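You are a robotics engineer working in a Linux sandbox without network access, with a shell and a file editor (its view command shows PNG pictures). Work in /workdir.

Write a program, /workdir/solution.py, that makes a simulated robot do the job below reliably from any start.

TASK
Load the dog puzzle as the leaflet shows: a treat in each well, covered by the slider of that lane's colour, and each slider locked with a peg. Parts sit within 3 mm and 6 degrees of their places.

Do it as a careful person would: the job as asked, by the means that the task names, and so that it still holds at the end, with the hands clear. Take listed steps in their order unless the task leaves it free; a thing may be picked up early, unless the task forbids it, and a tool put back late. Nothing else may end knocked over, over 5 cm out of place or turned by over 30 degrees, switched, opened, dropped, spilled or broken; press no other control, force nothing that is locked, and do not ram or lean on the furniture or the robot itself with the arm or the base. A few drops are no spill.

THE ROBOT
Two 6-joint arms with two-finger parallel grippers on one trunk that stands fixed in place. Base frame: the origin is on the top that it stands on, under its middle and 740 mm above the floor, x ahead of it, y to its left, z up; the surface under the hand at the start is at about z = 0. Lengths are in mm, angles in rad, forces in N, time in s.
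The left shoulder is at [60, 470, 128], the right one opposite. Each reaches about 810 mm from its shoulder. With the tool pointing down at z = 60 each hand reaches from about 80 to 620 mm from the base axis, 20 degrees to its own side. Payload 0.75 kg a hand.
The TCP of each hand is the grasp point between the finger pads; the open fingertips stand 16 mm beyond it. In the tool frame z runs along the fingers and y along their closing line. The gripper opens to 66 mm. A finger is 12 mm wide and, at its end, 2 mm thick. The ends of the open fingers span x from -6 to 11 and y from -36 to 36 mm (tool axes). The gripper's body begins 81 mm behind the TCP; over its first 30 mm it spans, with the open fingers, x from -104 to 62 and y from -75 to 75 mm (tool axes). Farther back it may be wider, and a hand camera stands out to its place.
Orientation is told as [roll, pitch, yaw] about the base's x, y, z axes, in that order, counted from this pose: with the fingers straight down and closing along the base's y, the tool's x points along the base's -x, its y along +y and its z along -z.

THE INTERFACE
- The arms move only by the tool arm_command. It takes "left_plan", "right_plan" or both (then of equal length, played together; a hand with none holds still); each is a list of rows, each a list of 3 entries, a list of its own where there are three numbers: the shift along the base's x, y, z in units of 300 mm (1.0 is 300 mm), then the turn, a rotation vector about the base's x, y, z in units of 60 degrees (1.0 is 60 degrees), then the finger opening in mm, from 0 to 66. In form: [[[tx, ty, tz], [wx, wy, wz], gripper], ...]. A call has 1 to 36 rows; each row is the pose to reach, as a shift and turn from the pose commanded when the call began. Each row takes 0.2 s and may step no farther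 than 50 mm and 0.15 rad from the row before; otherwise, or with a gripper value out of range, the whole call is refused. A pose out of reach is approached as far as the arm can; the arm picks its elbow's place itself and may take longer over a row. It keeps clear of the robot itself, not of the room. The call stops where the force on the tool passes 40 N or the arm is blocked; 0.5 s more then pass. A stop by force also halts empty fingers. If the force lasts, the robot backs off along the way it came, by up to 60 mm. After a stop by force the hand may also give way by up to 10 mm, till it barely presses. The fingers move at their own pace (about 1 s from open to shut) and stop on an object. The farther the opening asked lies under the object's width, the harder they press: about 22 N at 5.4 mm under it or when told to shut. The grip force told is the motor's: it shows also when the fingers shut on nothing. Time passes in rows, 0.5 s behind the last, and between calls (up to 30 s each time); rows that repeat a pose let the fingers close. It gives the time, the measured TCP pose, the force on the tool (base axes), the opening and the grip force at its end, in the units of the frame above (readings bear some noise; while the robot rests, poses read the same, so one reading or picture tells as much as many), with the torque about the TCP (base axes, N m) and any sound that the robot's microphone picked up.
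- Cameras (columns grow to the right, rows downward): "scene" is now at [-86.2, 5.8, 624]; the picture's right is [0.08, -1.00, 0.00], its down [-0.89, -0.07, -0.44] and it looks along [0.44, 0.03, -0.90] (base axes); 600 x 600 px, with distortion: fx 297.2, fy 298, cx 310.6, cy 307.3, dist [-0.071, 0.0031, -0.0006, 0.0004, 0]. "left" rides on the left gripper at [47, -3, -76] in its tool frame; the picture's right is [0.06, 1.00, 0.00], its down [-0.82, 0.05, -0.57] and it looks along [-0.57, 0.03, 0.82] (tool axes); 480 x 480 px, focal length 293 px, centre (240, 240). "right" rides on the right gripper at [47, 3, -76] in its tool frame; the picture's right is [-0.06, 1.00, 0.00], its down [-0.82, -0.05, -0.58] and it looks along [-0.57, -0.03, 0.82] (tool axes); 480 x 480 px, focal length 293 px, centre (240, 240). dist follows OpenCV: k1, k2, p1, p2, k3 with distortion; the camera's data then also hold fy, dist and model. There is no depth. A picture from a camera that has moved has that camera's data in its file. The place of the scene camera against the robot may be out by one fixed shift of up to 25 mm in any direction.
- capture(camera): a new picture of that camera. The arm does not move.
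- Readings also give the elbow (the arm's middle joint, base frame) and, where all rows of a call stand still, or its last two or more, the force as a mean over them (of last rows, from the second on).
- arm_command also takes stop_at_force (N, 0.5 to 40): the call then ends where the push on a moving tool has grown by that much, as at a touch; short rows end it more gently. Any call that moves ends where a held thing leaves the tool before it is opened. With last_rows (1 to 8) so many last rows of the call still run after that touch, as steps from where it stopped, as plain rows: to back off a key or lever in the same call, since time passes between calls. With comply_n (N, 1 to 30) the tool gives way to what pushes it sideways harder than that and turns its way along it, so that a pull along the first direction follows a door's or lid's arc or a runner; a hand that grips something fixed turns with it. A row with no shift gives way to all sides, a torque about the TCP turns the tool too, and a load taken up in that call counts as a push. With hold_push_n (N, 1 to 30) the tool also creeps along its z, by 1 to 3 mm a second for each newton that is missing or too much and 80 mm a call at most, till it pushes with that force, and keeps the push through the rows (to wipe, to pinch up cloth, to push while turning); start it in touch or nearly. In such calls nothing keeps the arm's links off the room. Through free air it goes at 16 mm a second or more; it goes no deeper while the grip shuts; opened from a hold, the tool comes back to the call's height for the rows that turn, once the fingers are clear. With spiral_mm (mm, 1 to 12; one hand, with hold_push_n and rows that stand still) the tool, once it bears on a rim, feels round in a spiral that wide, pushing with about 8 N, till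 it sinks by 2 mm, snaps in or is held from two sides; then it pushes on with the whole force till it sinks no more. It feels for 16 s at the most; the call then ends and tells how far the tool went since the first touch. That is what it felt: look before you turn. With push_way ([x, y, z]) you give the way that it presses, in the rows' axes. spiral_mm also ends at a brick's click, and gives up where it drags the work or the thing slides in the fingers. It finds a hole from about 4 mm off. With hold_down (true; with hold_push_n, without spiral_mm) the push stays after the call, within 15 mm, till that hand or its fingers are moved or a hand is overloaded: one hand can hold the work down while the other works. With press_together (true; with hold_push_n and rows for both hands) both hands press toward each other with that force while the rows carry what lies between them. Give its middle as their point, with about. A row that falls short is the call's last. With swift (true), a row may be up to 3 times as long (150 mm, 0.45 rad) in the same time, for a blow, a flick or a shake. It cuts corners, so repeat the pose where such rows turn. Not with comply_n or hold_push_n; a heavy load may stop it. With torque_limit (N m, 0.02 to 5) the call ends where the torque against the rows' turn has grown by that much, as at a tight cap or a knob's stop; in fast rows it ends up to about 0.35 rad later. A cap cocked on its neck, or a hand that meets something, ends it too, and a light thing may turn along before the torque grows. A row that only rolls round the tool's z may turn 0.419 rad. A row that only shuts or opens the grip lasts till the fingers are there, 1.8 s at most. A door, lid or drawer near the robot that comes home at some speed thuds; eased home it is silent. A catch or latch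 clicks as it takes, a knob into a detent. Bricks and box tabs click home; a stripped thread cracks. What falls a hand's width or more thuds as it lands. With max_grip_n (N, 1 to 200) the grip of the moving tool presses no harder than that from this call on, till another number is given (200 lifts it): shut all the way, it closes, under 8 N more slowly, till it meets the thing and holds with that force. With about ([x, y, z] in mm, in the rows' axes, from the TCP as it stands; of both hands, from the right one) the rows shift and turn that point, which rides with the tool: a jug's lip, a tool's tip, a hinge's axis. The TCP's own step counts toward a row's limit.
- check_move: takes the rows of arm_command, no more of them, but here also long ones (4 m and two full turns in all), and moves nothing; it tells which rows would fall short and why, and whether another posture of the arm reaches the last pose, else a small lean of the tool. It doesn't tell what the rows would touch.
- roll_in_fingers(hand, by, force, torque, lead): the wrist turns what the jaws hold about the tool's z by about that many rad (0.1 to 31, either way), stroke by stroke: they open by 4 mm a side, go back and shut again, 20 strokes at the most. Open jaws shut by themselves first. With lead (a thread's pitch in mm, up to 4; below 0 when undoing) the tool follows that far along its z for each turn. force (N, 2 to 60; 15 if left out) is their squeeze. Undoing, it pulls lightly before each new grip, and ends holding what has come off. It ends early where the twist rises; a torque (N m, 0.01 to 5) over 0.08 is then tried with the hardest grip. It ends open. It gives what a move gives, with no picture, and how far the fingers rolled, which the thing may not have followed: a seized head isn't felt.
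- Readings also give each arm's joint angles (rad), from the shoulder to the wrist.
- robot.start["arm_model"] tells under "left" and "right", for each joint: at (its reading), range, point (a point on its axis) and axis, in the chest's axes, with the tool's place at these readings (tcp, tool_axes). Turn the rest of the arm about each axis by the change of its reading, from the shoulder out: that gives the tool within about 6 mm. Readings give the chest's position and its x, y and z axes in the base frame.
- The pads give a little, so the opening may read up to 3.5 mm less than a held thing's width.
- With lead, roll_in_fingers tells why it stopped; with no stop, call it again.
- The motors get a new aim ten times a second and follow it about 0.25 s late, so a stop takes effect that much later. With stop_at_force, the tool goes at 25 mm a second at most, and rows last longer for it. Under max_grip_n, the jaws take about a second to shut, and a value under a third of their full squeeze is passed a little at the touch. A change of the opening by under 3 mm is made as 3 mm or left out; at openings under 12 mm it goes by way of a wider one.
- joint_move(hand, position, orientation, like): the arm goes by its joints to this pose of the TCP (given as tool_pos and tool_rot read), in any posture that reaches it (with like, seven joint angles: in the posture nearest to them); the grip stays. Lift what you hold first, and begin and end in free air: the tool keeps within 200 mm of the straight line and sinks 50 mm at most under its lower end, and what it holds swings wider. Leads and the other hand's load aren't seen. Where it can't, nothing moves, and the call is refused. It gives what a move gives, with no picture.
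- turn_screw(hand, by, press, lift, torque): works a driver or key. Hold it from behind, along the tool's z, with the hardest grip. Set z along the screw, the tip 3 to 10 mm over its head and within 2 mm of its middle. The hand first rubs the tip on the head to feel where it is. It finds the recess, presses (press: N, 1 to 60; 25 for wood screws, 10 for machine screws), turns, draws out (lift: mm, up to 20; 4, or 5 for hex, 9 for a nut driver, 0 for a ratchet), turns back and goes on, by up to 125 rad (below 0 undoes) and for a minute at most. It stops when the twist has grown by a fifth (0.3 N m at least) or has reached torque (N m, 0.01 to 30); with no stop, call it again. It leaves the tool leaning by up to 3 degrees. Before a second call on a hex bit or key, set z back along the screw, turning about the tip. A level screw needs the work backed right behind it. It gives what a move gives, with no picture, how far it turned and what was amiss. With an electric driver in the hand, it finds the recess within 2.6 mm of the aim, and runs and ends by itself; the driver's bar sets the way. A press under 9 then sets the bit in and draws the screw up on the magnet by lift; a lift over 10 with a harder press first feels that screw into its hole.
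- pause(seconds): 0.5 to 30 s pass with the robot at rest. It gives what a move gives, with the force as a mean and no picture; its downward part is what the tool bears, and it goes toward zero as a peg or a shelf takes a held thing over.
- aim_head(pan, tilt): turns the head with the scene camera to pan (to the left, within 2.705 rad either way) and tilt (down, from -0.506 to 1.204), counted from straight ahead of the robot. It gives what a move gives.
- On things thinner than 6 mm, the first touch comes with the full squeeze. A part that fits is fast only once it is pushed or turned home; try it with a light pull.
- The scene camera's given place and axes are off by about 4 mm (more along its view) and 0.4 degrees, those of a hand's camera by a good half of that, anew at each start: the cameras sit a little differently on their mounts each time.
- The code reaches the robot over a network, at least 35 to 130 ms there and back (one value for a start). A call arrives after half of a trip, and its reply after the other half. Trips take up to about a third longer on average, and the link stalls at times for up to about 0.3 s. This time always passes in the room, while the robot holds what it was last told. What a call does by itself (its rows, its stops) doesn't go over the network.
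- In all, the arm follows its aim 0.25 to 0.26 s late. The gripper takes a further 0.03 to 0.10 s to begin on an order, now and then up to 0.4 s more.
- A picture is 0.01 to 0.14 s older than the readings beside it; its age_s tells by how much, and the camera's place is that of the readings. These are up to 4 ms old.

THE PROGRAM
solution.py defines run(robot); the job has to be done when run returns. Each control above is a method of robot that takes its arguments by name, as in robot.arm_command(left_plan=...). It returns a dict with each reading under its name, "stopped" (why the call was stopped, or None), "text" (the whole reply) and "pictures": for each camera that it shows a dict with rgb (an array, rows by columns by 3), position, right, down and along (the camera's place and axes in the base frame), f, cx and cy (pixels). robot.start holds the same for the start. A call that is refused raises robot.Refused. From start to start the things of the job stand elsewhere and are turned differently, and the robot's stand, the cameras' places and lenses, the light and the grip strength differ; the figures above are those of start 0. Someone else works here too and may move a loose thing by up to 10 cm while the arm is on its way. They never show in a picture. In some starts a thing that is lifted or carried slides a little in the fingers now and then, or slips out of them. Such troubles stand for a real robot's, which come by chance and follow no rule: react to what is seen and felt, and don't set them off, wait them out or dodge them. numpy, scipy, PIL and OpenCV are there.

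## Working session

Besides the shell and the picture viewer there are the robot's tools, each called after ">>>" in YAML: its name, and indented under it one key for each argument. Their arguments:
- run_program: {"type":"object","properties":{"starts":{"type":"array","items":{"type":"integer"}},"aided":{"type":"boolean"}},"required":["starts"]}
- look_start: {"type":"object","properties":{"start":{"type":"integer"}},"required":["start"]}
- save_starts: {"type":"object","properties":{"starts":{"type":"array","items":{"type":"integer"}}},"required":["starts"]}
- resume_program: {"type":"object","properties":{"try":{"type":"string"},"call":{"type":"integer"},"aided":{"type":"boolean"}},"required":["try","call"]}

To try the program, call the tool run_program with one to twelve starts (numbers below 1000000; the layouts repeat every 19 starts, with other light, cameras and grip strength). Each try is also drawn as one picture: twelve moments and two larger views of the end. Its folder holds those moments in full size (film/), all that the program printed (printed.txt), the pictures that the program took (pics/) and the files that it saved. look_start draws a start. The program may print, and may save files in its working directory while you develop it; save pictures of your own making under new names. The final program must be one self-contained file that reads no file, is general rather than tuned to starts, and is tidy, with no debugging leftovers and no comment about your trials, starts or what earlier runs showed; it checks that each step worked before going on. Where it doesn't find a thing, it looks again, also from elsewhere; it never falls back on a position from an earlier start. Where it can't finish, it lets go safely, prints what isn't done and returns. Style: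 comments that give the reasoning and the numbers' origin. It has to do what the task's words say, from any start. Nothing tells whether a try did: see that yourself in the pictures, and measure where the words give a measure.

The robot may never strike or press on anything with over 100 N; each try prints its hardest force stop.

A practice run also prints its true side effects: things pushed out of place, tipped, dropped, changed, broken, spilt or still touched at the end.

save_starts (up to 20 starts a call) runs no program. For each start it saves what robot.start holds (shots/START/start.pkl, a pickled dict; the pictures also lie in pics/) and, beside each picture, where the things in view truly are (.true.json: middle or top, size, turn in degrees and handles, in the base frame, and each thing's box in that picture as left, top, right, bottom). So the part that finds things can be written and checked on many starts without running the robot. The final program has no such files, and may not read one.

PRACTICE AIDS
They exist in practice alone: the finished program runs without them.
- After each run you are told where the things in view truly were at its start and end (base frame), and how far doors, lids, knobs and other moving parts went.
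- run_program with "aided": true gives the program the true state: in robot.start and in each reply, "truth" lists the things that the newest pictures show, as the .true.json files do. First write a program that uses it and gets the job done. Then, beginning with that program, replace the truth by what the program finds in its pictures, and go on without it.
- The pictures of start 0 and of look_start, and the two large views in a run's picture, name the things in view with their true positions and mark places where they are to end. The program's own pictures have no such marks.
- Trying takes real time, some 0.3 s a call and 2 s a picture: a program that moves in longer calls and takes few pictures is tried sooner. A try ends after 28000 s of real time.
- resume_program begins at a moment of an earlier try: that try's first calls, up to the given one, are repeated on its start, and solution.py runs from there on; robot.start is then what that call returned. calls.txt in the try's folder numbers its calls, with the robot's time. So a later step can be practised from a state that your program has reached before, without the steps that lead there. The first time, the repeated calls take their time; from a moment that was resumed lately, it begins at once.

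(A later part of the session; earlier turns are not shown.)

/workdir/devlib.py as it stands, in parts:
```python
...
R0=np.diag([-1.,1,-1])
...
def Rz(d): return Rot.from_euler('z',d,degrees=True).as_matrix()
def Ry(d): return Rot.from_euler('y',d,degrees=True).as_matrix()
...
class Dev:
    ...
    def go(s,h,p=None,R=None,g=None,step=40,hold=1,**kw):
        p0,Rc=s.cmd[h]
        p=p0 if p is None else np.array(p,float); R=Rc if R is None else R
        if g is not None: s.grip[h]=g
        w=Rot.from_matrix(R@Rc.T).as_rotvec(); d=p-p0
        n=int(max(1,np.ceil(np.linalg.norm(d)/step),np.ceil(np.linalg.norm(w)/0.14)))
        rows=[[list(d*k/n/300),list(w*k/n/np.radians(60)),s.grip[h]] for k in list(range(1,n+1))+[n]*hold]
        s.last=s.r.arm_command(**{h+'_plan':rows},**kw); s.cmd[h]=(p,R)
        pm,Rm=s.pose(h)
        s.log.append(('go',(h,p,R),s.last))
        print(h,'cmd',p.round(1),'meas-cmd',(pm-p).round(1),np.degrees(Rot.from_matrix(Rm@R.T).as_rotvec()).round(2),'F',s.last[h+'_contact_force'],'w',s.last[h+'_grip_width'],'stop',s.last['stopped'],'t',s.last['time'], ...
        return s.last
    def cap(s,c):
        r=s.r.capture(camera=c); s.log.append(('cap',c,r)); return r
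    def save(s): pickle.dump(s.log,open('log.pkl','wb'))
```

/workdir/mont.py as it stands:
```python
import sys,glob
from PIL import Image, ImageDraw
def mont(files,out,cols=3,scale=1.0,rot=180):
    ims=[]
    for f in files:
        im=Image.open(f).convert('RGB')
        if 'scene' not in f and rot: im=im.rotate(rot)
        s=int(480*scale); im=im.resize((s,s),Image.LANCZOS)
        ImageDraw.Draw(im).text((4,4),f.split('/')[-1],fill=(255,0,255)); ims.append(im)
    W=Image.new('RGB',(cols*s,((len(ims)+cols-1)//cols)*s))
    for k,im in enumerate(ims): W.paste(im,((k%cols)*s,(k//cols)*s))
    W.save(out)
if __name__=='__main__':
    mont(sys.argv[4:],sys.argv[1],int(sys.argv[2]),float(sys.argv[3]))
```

View /workdir/v/m.png

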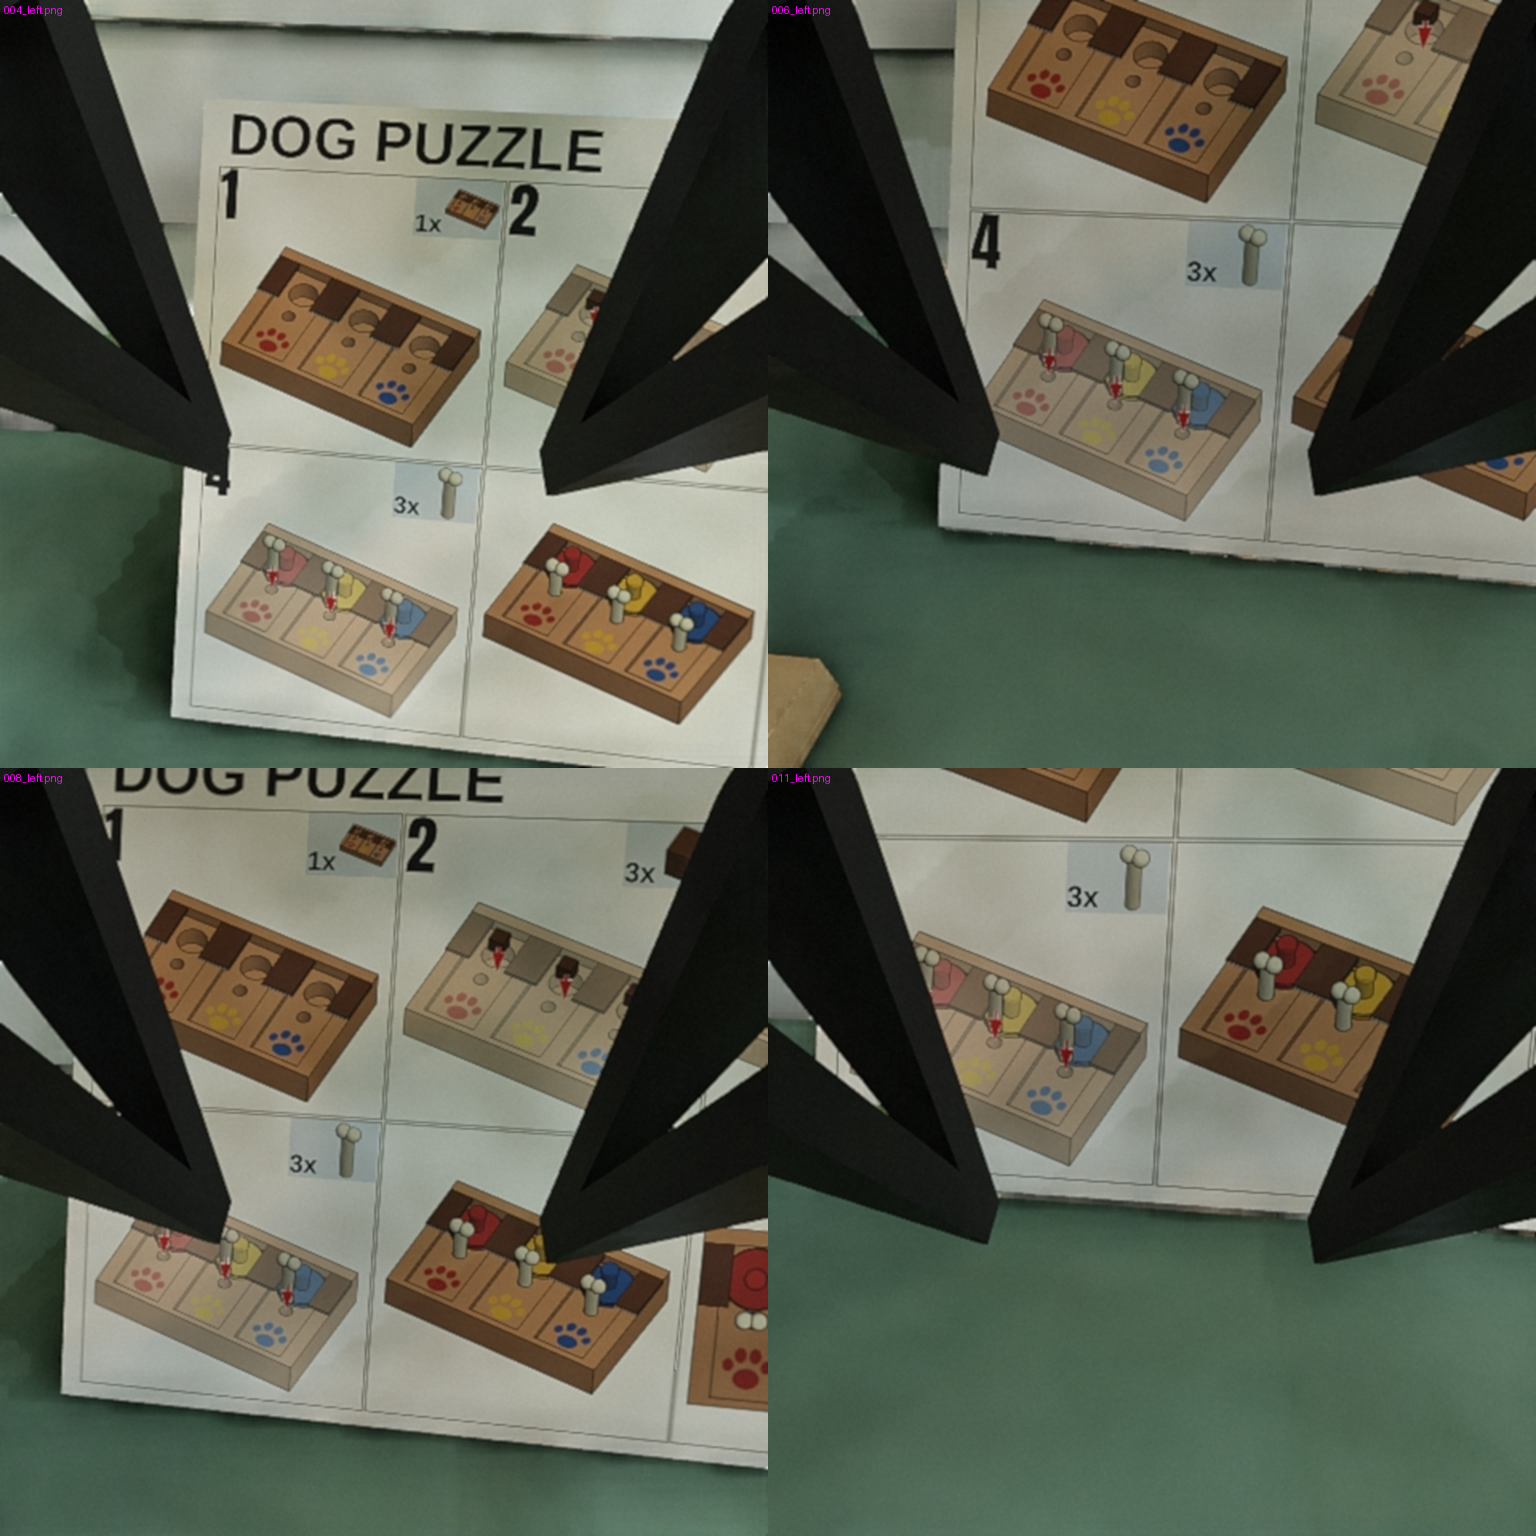

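```bash
cd /workdir; python3 - <<'EOF'
import re
s=open('devlib.py').read()
s=s.replace("        if g is not None: s.grip[h]=g\n","""        if g is not None: s.grip[h]=g
        sh=np.array([60,470 if h=='left' else -470,128.])
        rr=np.linalg.norm(p-200*R[:,2]-sh)
        if rr>590: print('SKIP reach',rr); return None
""")
s=s.replace("        s.log.append(('go',(h,p,R),s.last))\n","""        s.log.append(('go',(h,p,R),s.last))
        if s.last['stopped'] or np.linalg.norm(pm-p)>25: print('RESYNC',s.last['text']); s.cmd[h]=(pm,Rm)
""")
s=s.replace("'t',s.last['time'],list(s.last.get('pictures',{})))","'t',s.last['time'],'reach %.0f'%rr)")
s=s.replace("r=s.r.capture(camera=c); s.log.append(('cap',c,r)); return r","r=s.r.capture(camera=c); s.log.append(('cap',c,r,s.last)); return r")
s+='''
CAMP=np.array([47,0,-76.]); CAMA=np.array([-0.57,0,0.82])
def lookat(t,dist,R):
    return np.array(t)-R@(CAMP+dist*CAMA)
'''
open('devlib.py','w').write(s)
EOF
cat > solution.py <<'EOF'
import sys; sys.path.insert(0,'/workdir')
from devlib import *
def run(robot):
    D=Dev(robot)
    T={}
    for t in robot.start['truth']: T.setdefault(t['name'],[]).append(t)
    b=np.array(T['dog puzzle board'][0]['centre']); b[2]=35
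    D.go('right',[250,-380,260],R0)
    r=D.cap('scene')
    for yaw,pitch,dist,off in [(0,0,280,0),(0,30,250,0),(0,30,190,0),(-45,15,230,0),(-90,0,250,0),(-90,30,200,0),(-90,15,190,60),(-90,15,190,-60),(-140,0,230,0),(-170,20,210,0),(-90,0,280,0),(0,10,190,60),(0,10,190,-60),(45,10,230,0),(0,0,280,0)]:
        R=Rz(yaw)@Ry(pitch)@R0
        p=lookat(b+[off,0,0],dist,R); p[2]=max(p[2],100)
        if D.go('left',p,R): D.cap('left')
    p=np.array(T['bone peg'][1]['centre'])
    D.go('left',[p[0],p[1],200],R0); D.cap('left')
    D.go('left',[p[0],p[1],115],R0); D.cap('left')
    D.go('left',[p[0],p[1],115],Rz(-80)@R0); D.cap('left')
    D.go('left',[p[0]-70,p[1],115],Ry(-30)@R0); D.cap('left')
    p=np.array(T['liver treat'][1]['centre'])
    D.go('left',[p[0],p[1],115],R0); D.cap('left')
    D.go('left',[p[0],p[1],60],R0); D.cap('left')
    D.go('left',[p[0],p[1],160],R0,g=20); D.cap('left')
    D.go('left',g=0,hold=3); D.cap('left')
    p=np.array(T['yellow slider'][0]['centre'])
    D.go('right',[p[0],p[1],150],R0); D.cap('right')
    D.go('right',[p[0],p[1],70],R0); D.cap('right')
    D.go('right',[p[0]-50,p[1],60],Ry(-30)@R0); D.cap('right')
    D.save()
EOF
```

```text
(no output)
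```

>>> run_program:
  starts: [13]
  aided: true

```text
start 13: the program ran to its end; ended at 52 s after 54 calls; force stops 0; side effects: none; picture: runs/004_start13/film.png
truly, at the start (base frame, mm): dog puzzle board middle [235.0, 94.0, 24.0], turned -4.0 degrees; liver treat middle [259.0, 412.0, 13.0], turned -90.0 degrees; red slider middle [517.0, -272.0, 17.0], turned 73.0 degrees; bone peg middle [400.0, 392.0, 41.0], turned -4.0 degrees; liver treat middle [274.0, 354.0, 13.0], turned -70.0 degrees; yellow slider middle [348.0, -53.0, 17.0], turned -100.0 degrees; bone peg middle [396.0, 327.0, 41.0], turned -4.0 degrees; liver treat middle [289.0, 296.0, 13.0], turned -50.0 degrees; blue slider middle [226.0, -102.0, 17.0], turned 142.0 degrees; bone peg middle [392.0, 263.0, 41.0], turned -4.0 degrees; leaflet middle [564.0, 102.0, 133.0], turned -84.0 degrees; peg block middle [396.0, 327.0, 11.0], turned -94.0 degrees; treat dish middle [274.0, 354.0, 5.0], turned -75.0 degrees
truly, at the end (base frame, mm): dog puzzle board middle [235.0, 94.0, 24.0], turned -4.0 degrees; liver treat middle [259.0, 412.0, 13.0], turned -90.0 degrees; red slider middle [517.0, -272.0, 17.0], turned 73.0 degrees; bone peg middle [400.0, 392.0, 41.0], turned -4.0 degrees; liver treat middle [274.0, 354.0, 13.0], turned -70.0 degrees; yellow slider middle [348.0, -53.0, 17.0], turned -100.0 degrees; bone peg middle [396.0, 327.0, 41.0], turned -4.0 degrees; liver treat middle [289.0, 296.0, 13.0], turned -50.0 degrees; blue slider middle [226.0, -102.0, 17.0], turned 142.0 degrees; bone peg middle [392.0, 263.0, 41.0], turned -4.0 degrees; treat dish middle [274.0, 354.0, 5.0], turned -75.0 degrees; peg block middle [396.0, 327.0, 11.0],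 turned -94.0 degrees; leaflet middle [564.0, 102.0, 133.0], turned -84.0 degrees
eas-cmd [-2.4  1.  -6.5] [0.99 1.54 0.13] F [4.9, -8.4, 0.1] w 66.1 stop None t 14.2 reach 494
left cmd [175.  132.6 127.9] meas-cmd [-0.7  0.5 -4.4] [ 0.93  1.16 -0.21] F [1.9, -7.7, -0.7] w 66.1 stop None t 15.6 reach 449
left cmd [299.4 148.1 147.6] meas-cmd [-2.6  4.3 -1.5] [ 1.52  1.49 -0.21] F [-3.1, 3.2, -0.9] w 66.1 stop None t 17.8 reach 457
left cmd [269.9 100.1 150.3] meas-cmd [-1.4  5.   1. ] [1.69 1.29 0.56] F [-2.2, 4.2, 0.8] w 66.1 stop None t 19.6 reach 458
left cmd [235.  206.6 188.6] meas-cmd [-0.4 -0.5 -1.6] [ 0.63  1.32 -0.41] F [3.1, -5.9, 2.2] w 66.1 stop None t 22.6 reach 410
left cmd [248.5  94.  124.2] meas-cmd [-1.9  4.7  1.1] [ 0.23 -0.09 -0.04] F [-2.6, 5.2, -1.0] w 66.1 stop None t 25.7 reach 478
left cmd [128.5  94.  124.2] meas-cmd [ 0.   0.  -4.6] [ 1.07 -0.37 -0.07] F [1.8, -8.0, 0.2] w 66.1 stop None t 27.1 reach 435
left cmd [190.3  49.3 160.5] meas-cmd [-1.4  2.6 -0.1] [ 0.63 -0.79 -0.29] F [-2.6, 6.8, -2.1] w 66.1 stop None t 29.1 reach 483
left cmd [122.4  94.  188.6] meas-cmd [ 0.6 -0.4 -3.1] [ 0.57 -0.29  0.29] F [1.6, -7.8, -0.4] w 66.1 stop None t 31.1 reach 462
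left cmd [396. 327. 200.] meas-cmd [-3.3  0.   2.1] [-0.23  0.11  0.23] F [-5.0, 2.5, -2.5] w 66.1 stop None t 33.7 reach 455
left cmd [396. 327. 115.] meas-cmd [-2.1 -0.3  5.9] [-0.4  -0.29  0.11] F [1.1, -0.4, 2.3] w 66.1 stop None t 35.1 reach 410
left cmd [396. 327. 115.] meas-cmd [-3.6  1.1  0.3] [-0.6   1.41  0.3 ] F [-3.0, 1.7, -0.6] w 66.1 stop None t 37.9 reach 410
left cmd [326. 327. 115.] meas-cmd [-1.   0.8  1.2] [-0.15 -0.08 -0.66] F [4.5, -2.5, -1.2] w 66.1 stop None t 40.9 reach 271
left cmd [274. 354. 115.] meas-cmd [-3.2  2.5  2.5] [-0.29 -0.23 -0.  ] F [-4.6, 1.0, -2.0] w 66.1 stop None t 42.5 reach 307
left cmd [274. 354.  60.] meas-cmd [-2.3  1.8  5.8] [-0.51 -0.52  0.23] F [0.8, 0.2, 3.2] w 66.1 stop None t 43.6 reach 277
left cmd [274. 354. 160.] meas-cmd [-4.8  2.2  0.1] [-0.11  0.52 -0.17] F [0.0, 1.2, -3.6] w 19.6 stop None t 45.0 reach 336
left cmd [274. 354. 160.] meas-cmd [-4.8  1.8  0.5] [-0.17  0.52 -0.17] F [1.7, -1.0, -1.6] w 0.0 stop None t 46.6 reach 336
right cmd [348. -53. 150.] meas-cmd [-1.9 -1.7  3.2] [0.17 0.11 0.11] F [-6.3, -8.2, -2.7] w 66.1 stop None t 49.2 reach 553
right cmd [348. -53.  70.] meas-cmd [-1.3 -0.9  6.8] [ 0.52 -0.11  0.  ] F [1.6, 1.6, 3.1] w 66.1 stop None t 50.4 reach 526
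right cmd [298. -53.  60.] meas-cmd [-2.4 -3.  -5.9] [-1.1   0.31  0.46] F [2.0, 8.7, -1.8] w 66.1 stop None t 52.0 reach 452
```

```bash
cd /workdir; P=runs/004_start13/pics; F=($(ls $P/*.png | grep -v scene | grep -v /000_)); echo ${#F[@]}; python3 mont.py v/m.png 4 1 ${F[@]:0:12}; python3 mont.py v/m2.png 4 1 ${F[@]:15:12}
```

```text
26
```

View /workdir/v/m.png

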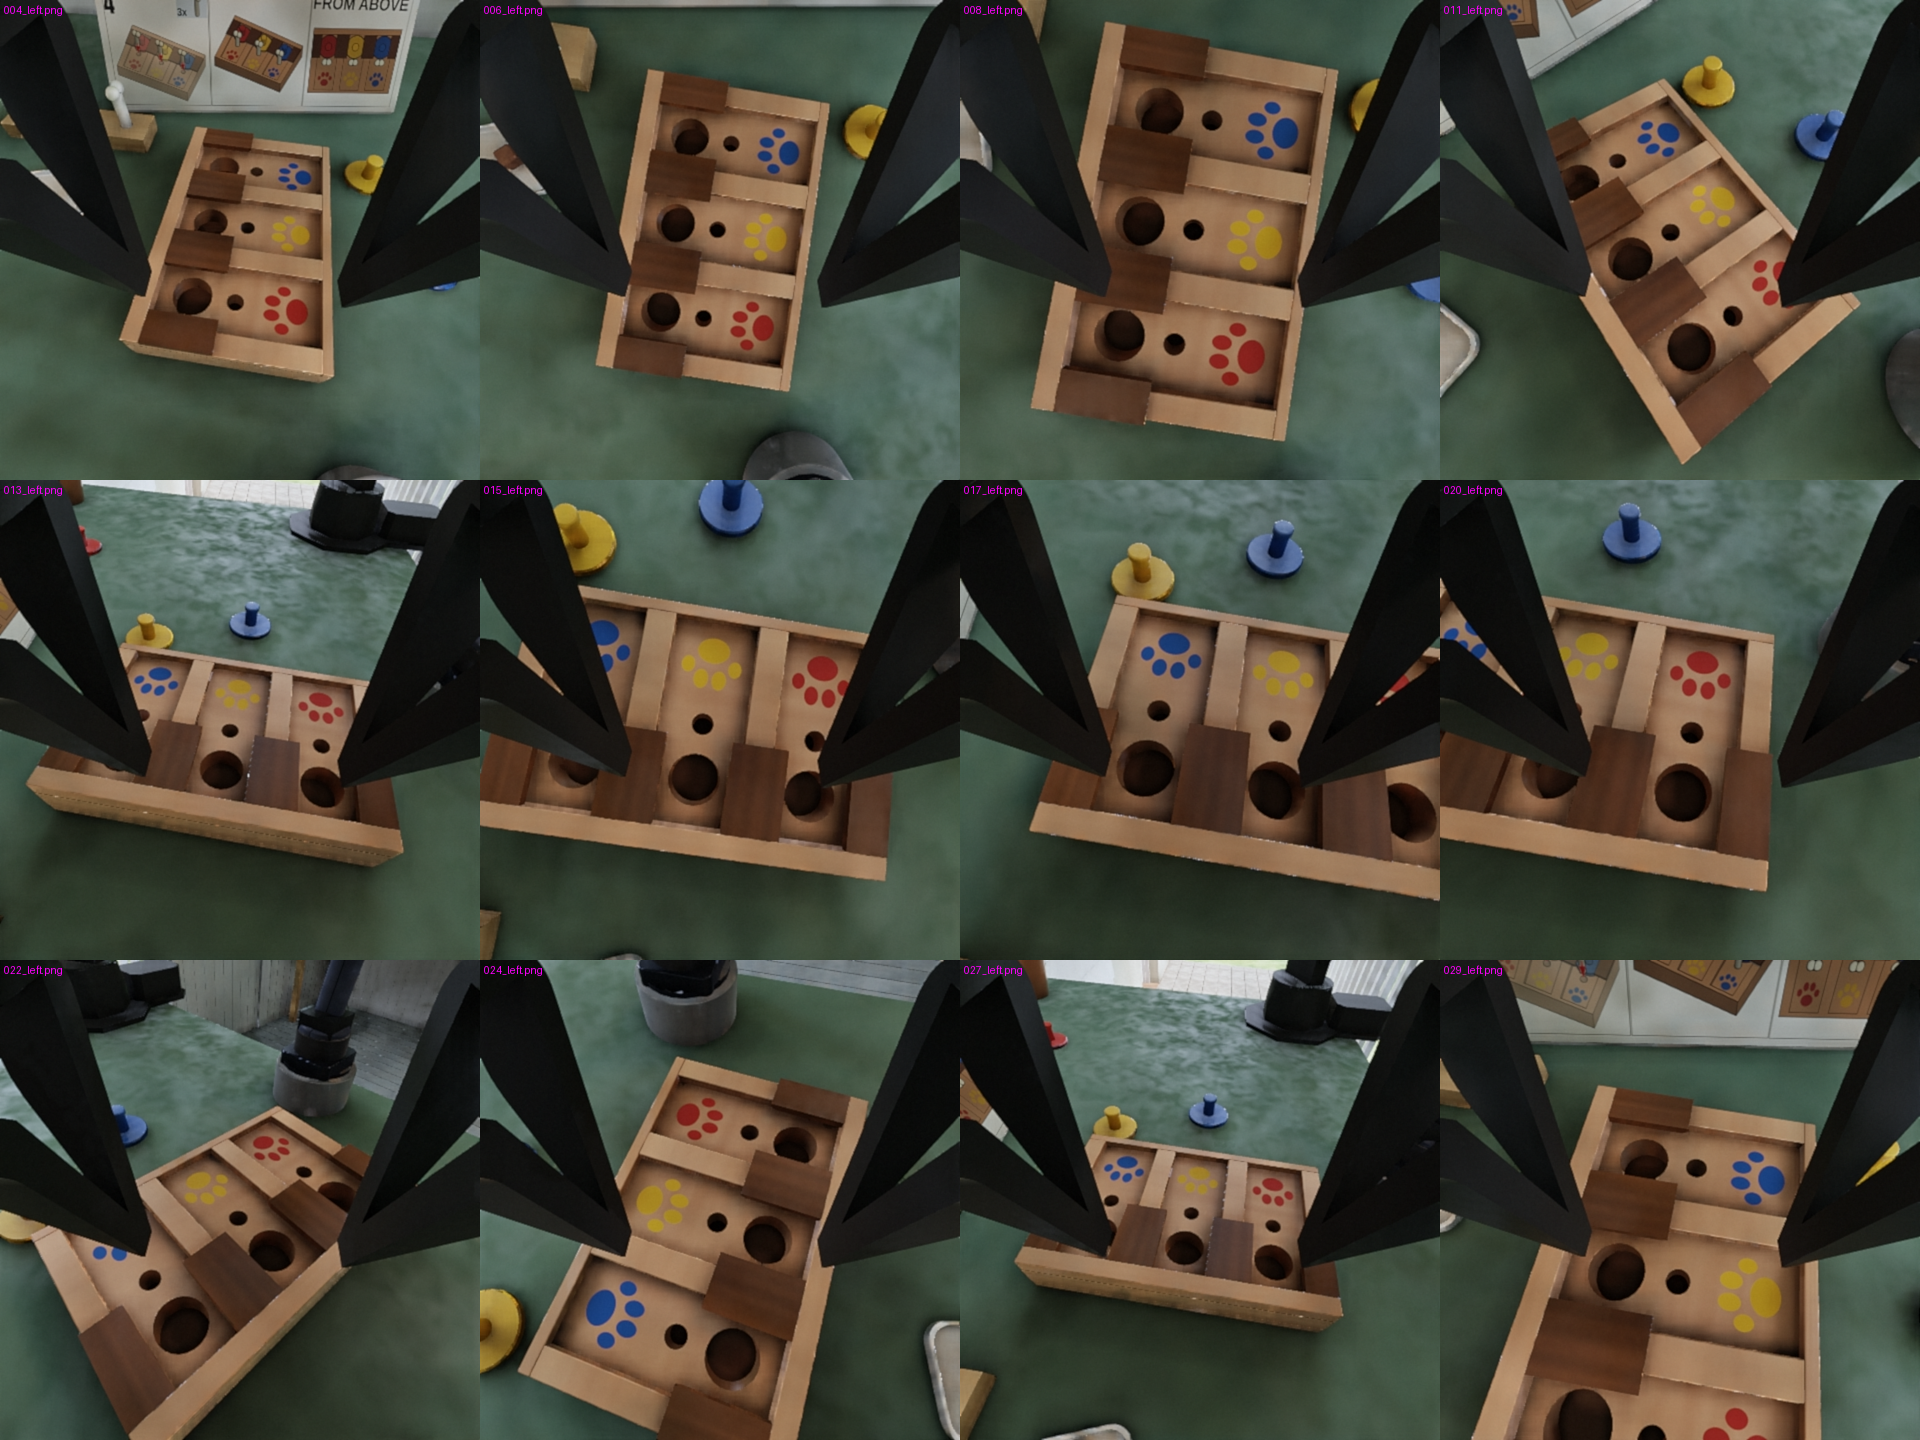

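View /workdir/v/m2.png

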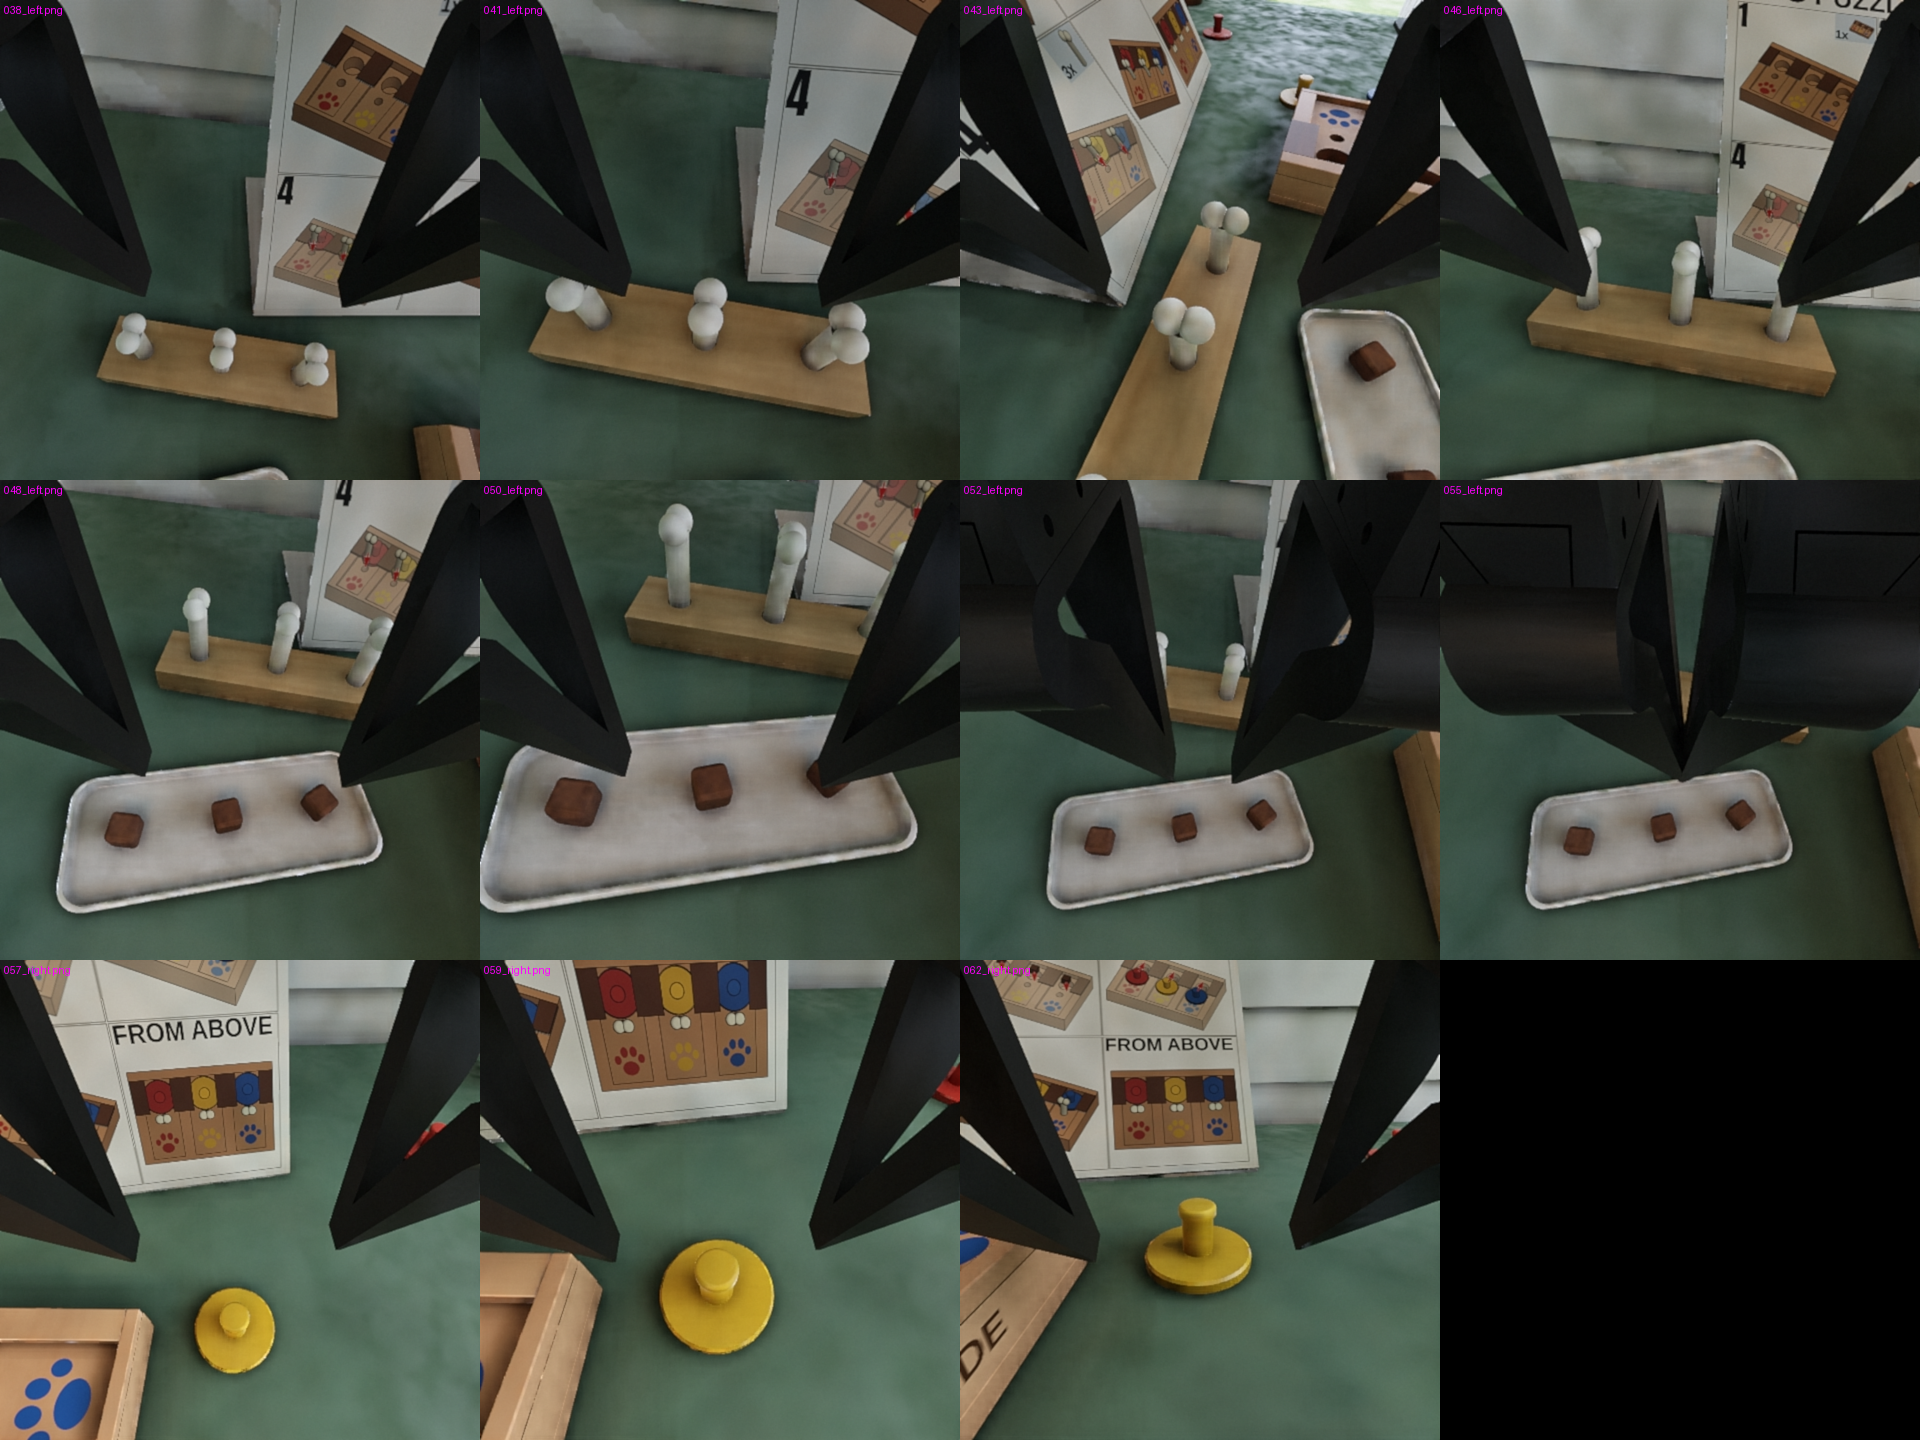

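```bash
cd /workdir; cat > ba1.py <<'EOF'
import numpy as np, cv2, pickle
from scipy.spatial.transform import Rotation as Rot
from scipy.optimize import least_squares
from devlib import *
log=pickle.load(open('runs/004_start13/log.pkl','rb'))
caps=[l[2]['pictures'][l[1]] for l in log if l[0]=='cap' and l[1]=='left'][:15]
B=Rz(-4); b=np.array([235,94,0.])
def camB(p):
    R=np.array([p['right'],p['down'],p['along']])  # world->cam
    return R@B, B.T@(p['position']-b)
def proj(R,c,X,f=293.4):
    q=(X-c)@R.T; return q[...,:2]/q[...,2:]*f+239.5
def blobs(rgb):
    hsv=cv2.cvtColor(rgb,cv2.COLOR_RGB2HSV).astype(int); H,S,V=hsv[...,0],hsv[...,1],hsv[...,2]
    out=[]
    for k,m in enumerate([((H<5)|(H>172))&(S>150)&(V>90),(H>18)&(H<32)&(S>135)&(V>100),(H>95)&(H<125)&(S>90)&(V>60)]):
        n,l,st,ce=cv2.connectedComponentsWithStats(m.astype(np.uint8))
        for i in range(1,n):
            if 15<st[i,4]<1200: out.append((k,ce[i],st[i,4]))
    return out
if __name__=='__main__':
    p=caps[2]; R,c=camB(p)
    for k,ce,a in blobs(p['rgb']):
        d=R.T@np.r_[(ce-239.5)/293.4,1]; X=c+d*(36-c[2])/d[2]; print(k,ce.round(1),a,X.round(1))
EOF
python3 ba1.py; python3 -c "
from PIL import Image
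P='runs/004_start13/pics/'
W=Image.new('RGB',(1920,1440))
W.paste(Image.open(P+'008_left.png').rotate(180).crop((60,0,380,480)).resize((960,1440),Image.BICUBIC),(0,0))
W.paste(Image.open(P+'024_left.png').rotate(180).crop((20,80,400,480)).resize((950,1000),Image.BICUBIC),(960,0))
W.paste(Image.open(P+'062_right.png').rotate(180).crop((160,220,320,340)).resize((586,440),Image.BICUBIC),(960,1000))
W.paste(Image.open(P+'050_left.png').rotate(180).crop((160,10,260,130)).resize((366,440),Image.BICUBIC),(1550,1000))
W.save('v/m.png')"
```

```text
0 [209.4 100.6] 150 [-85.  -25.9  36. ]
0 [188.2 122.6] 657 [-70.  -37.5  36. ]
0 [220.4 118.1] 192 [-75.4 -17.7  36. ]
0 [217.6 137. ] 188 [-63.6 -18.1  36. ]
0 [201.7 149.7] 144 [-54.5 -27.2  36. ]
1 [191.2 216.1] 196 [-11.7 -29.2  36. ]
1 [171.1 237. ] 701 [  3.4 -40.6  36. ]
1 [202.3 233. ] 242 [ -1.7 -20.8  36. ]
1 [199.4 251. ] 247 [ 10.3 -21.3  36. ]
1 [184.  263.2] 194 [ 19.5 -30.4  36. ]
1 [ 76.2 377.2] 602 [105.8 -94.   36. ]
2 [ 12.4 189.9] 610 [ -14.1 -142.9   36. ]
2 [174.  326.6] 137 [ 63.1 -32.4  36. ]
2 [154.2 346.1] 570 [ 78.2 -44.2  36. ]
2 [184.8 342.8] 169 [ 73.6 -24.   36. ]
2 [182. 360.] 168 [ 85.8 -24.6  36. ]
2 [167.  371.3] 127 [ 94.9 -33.9  36. ]
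```

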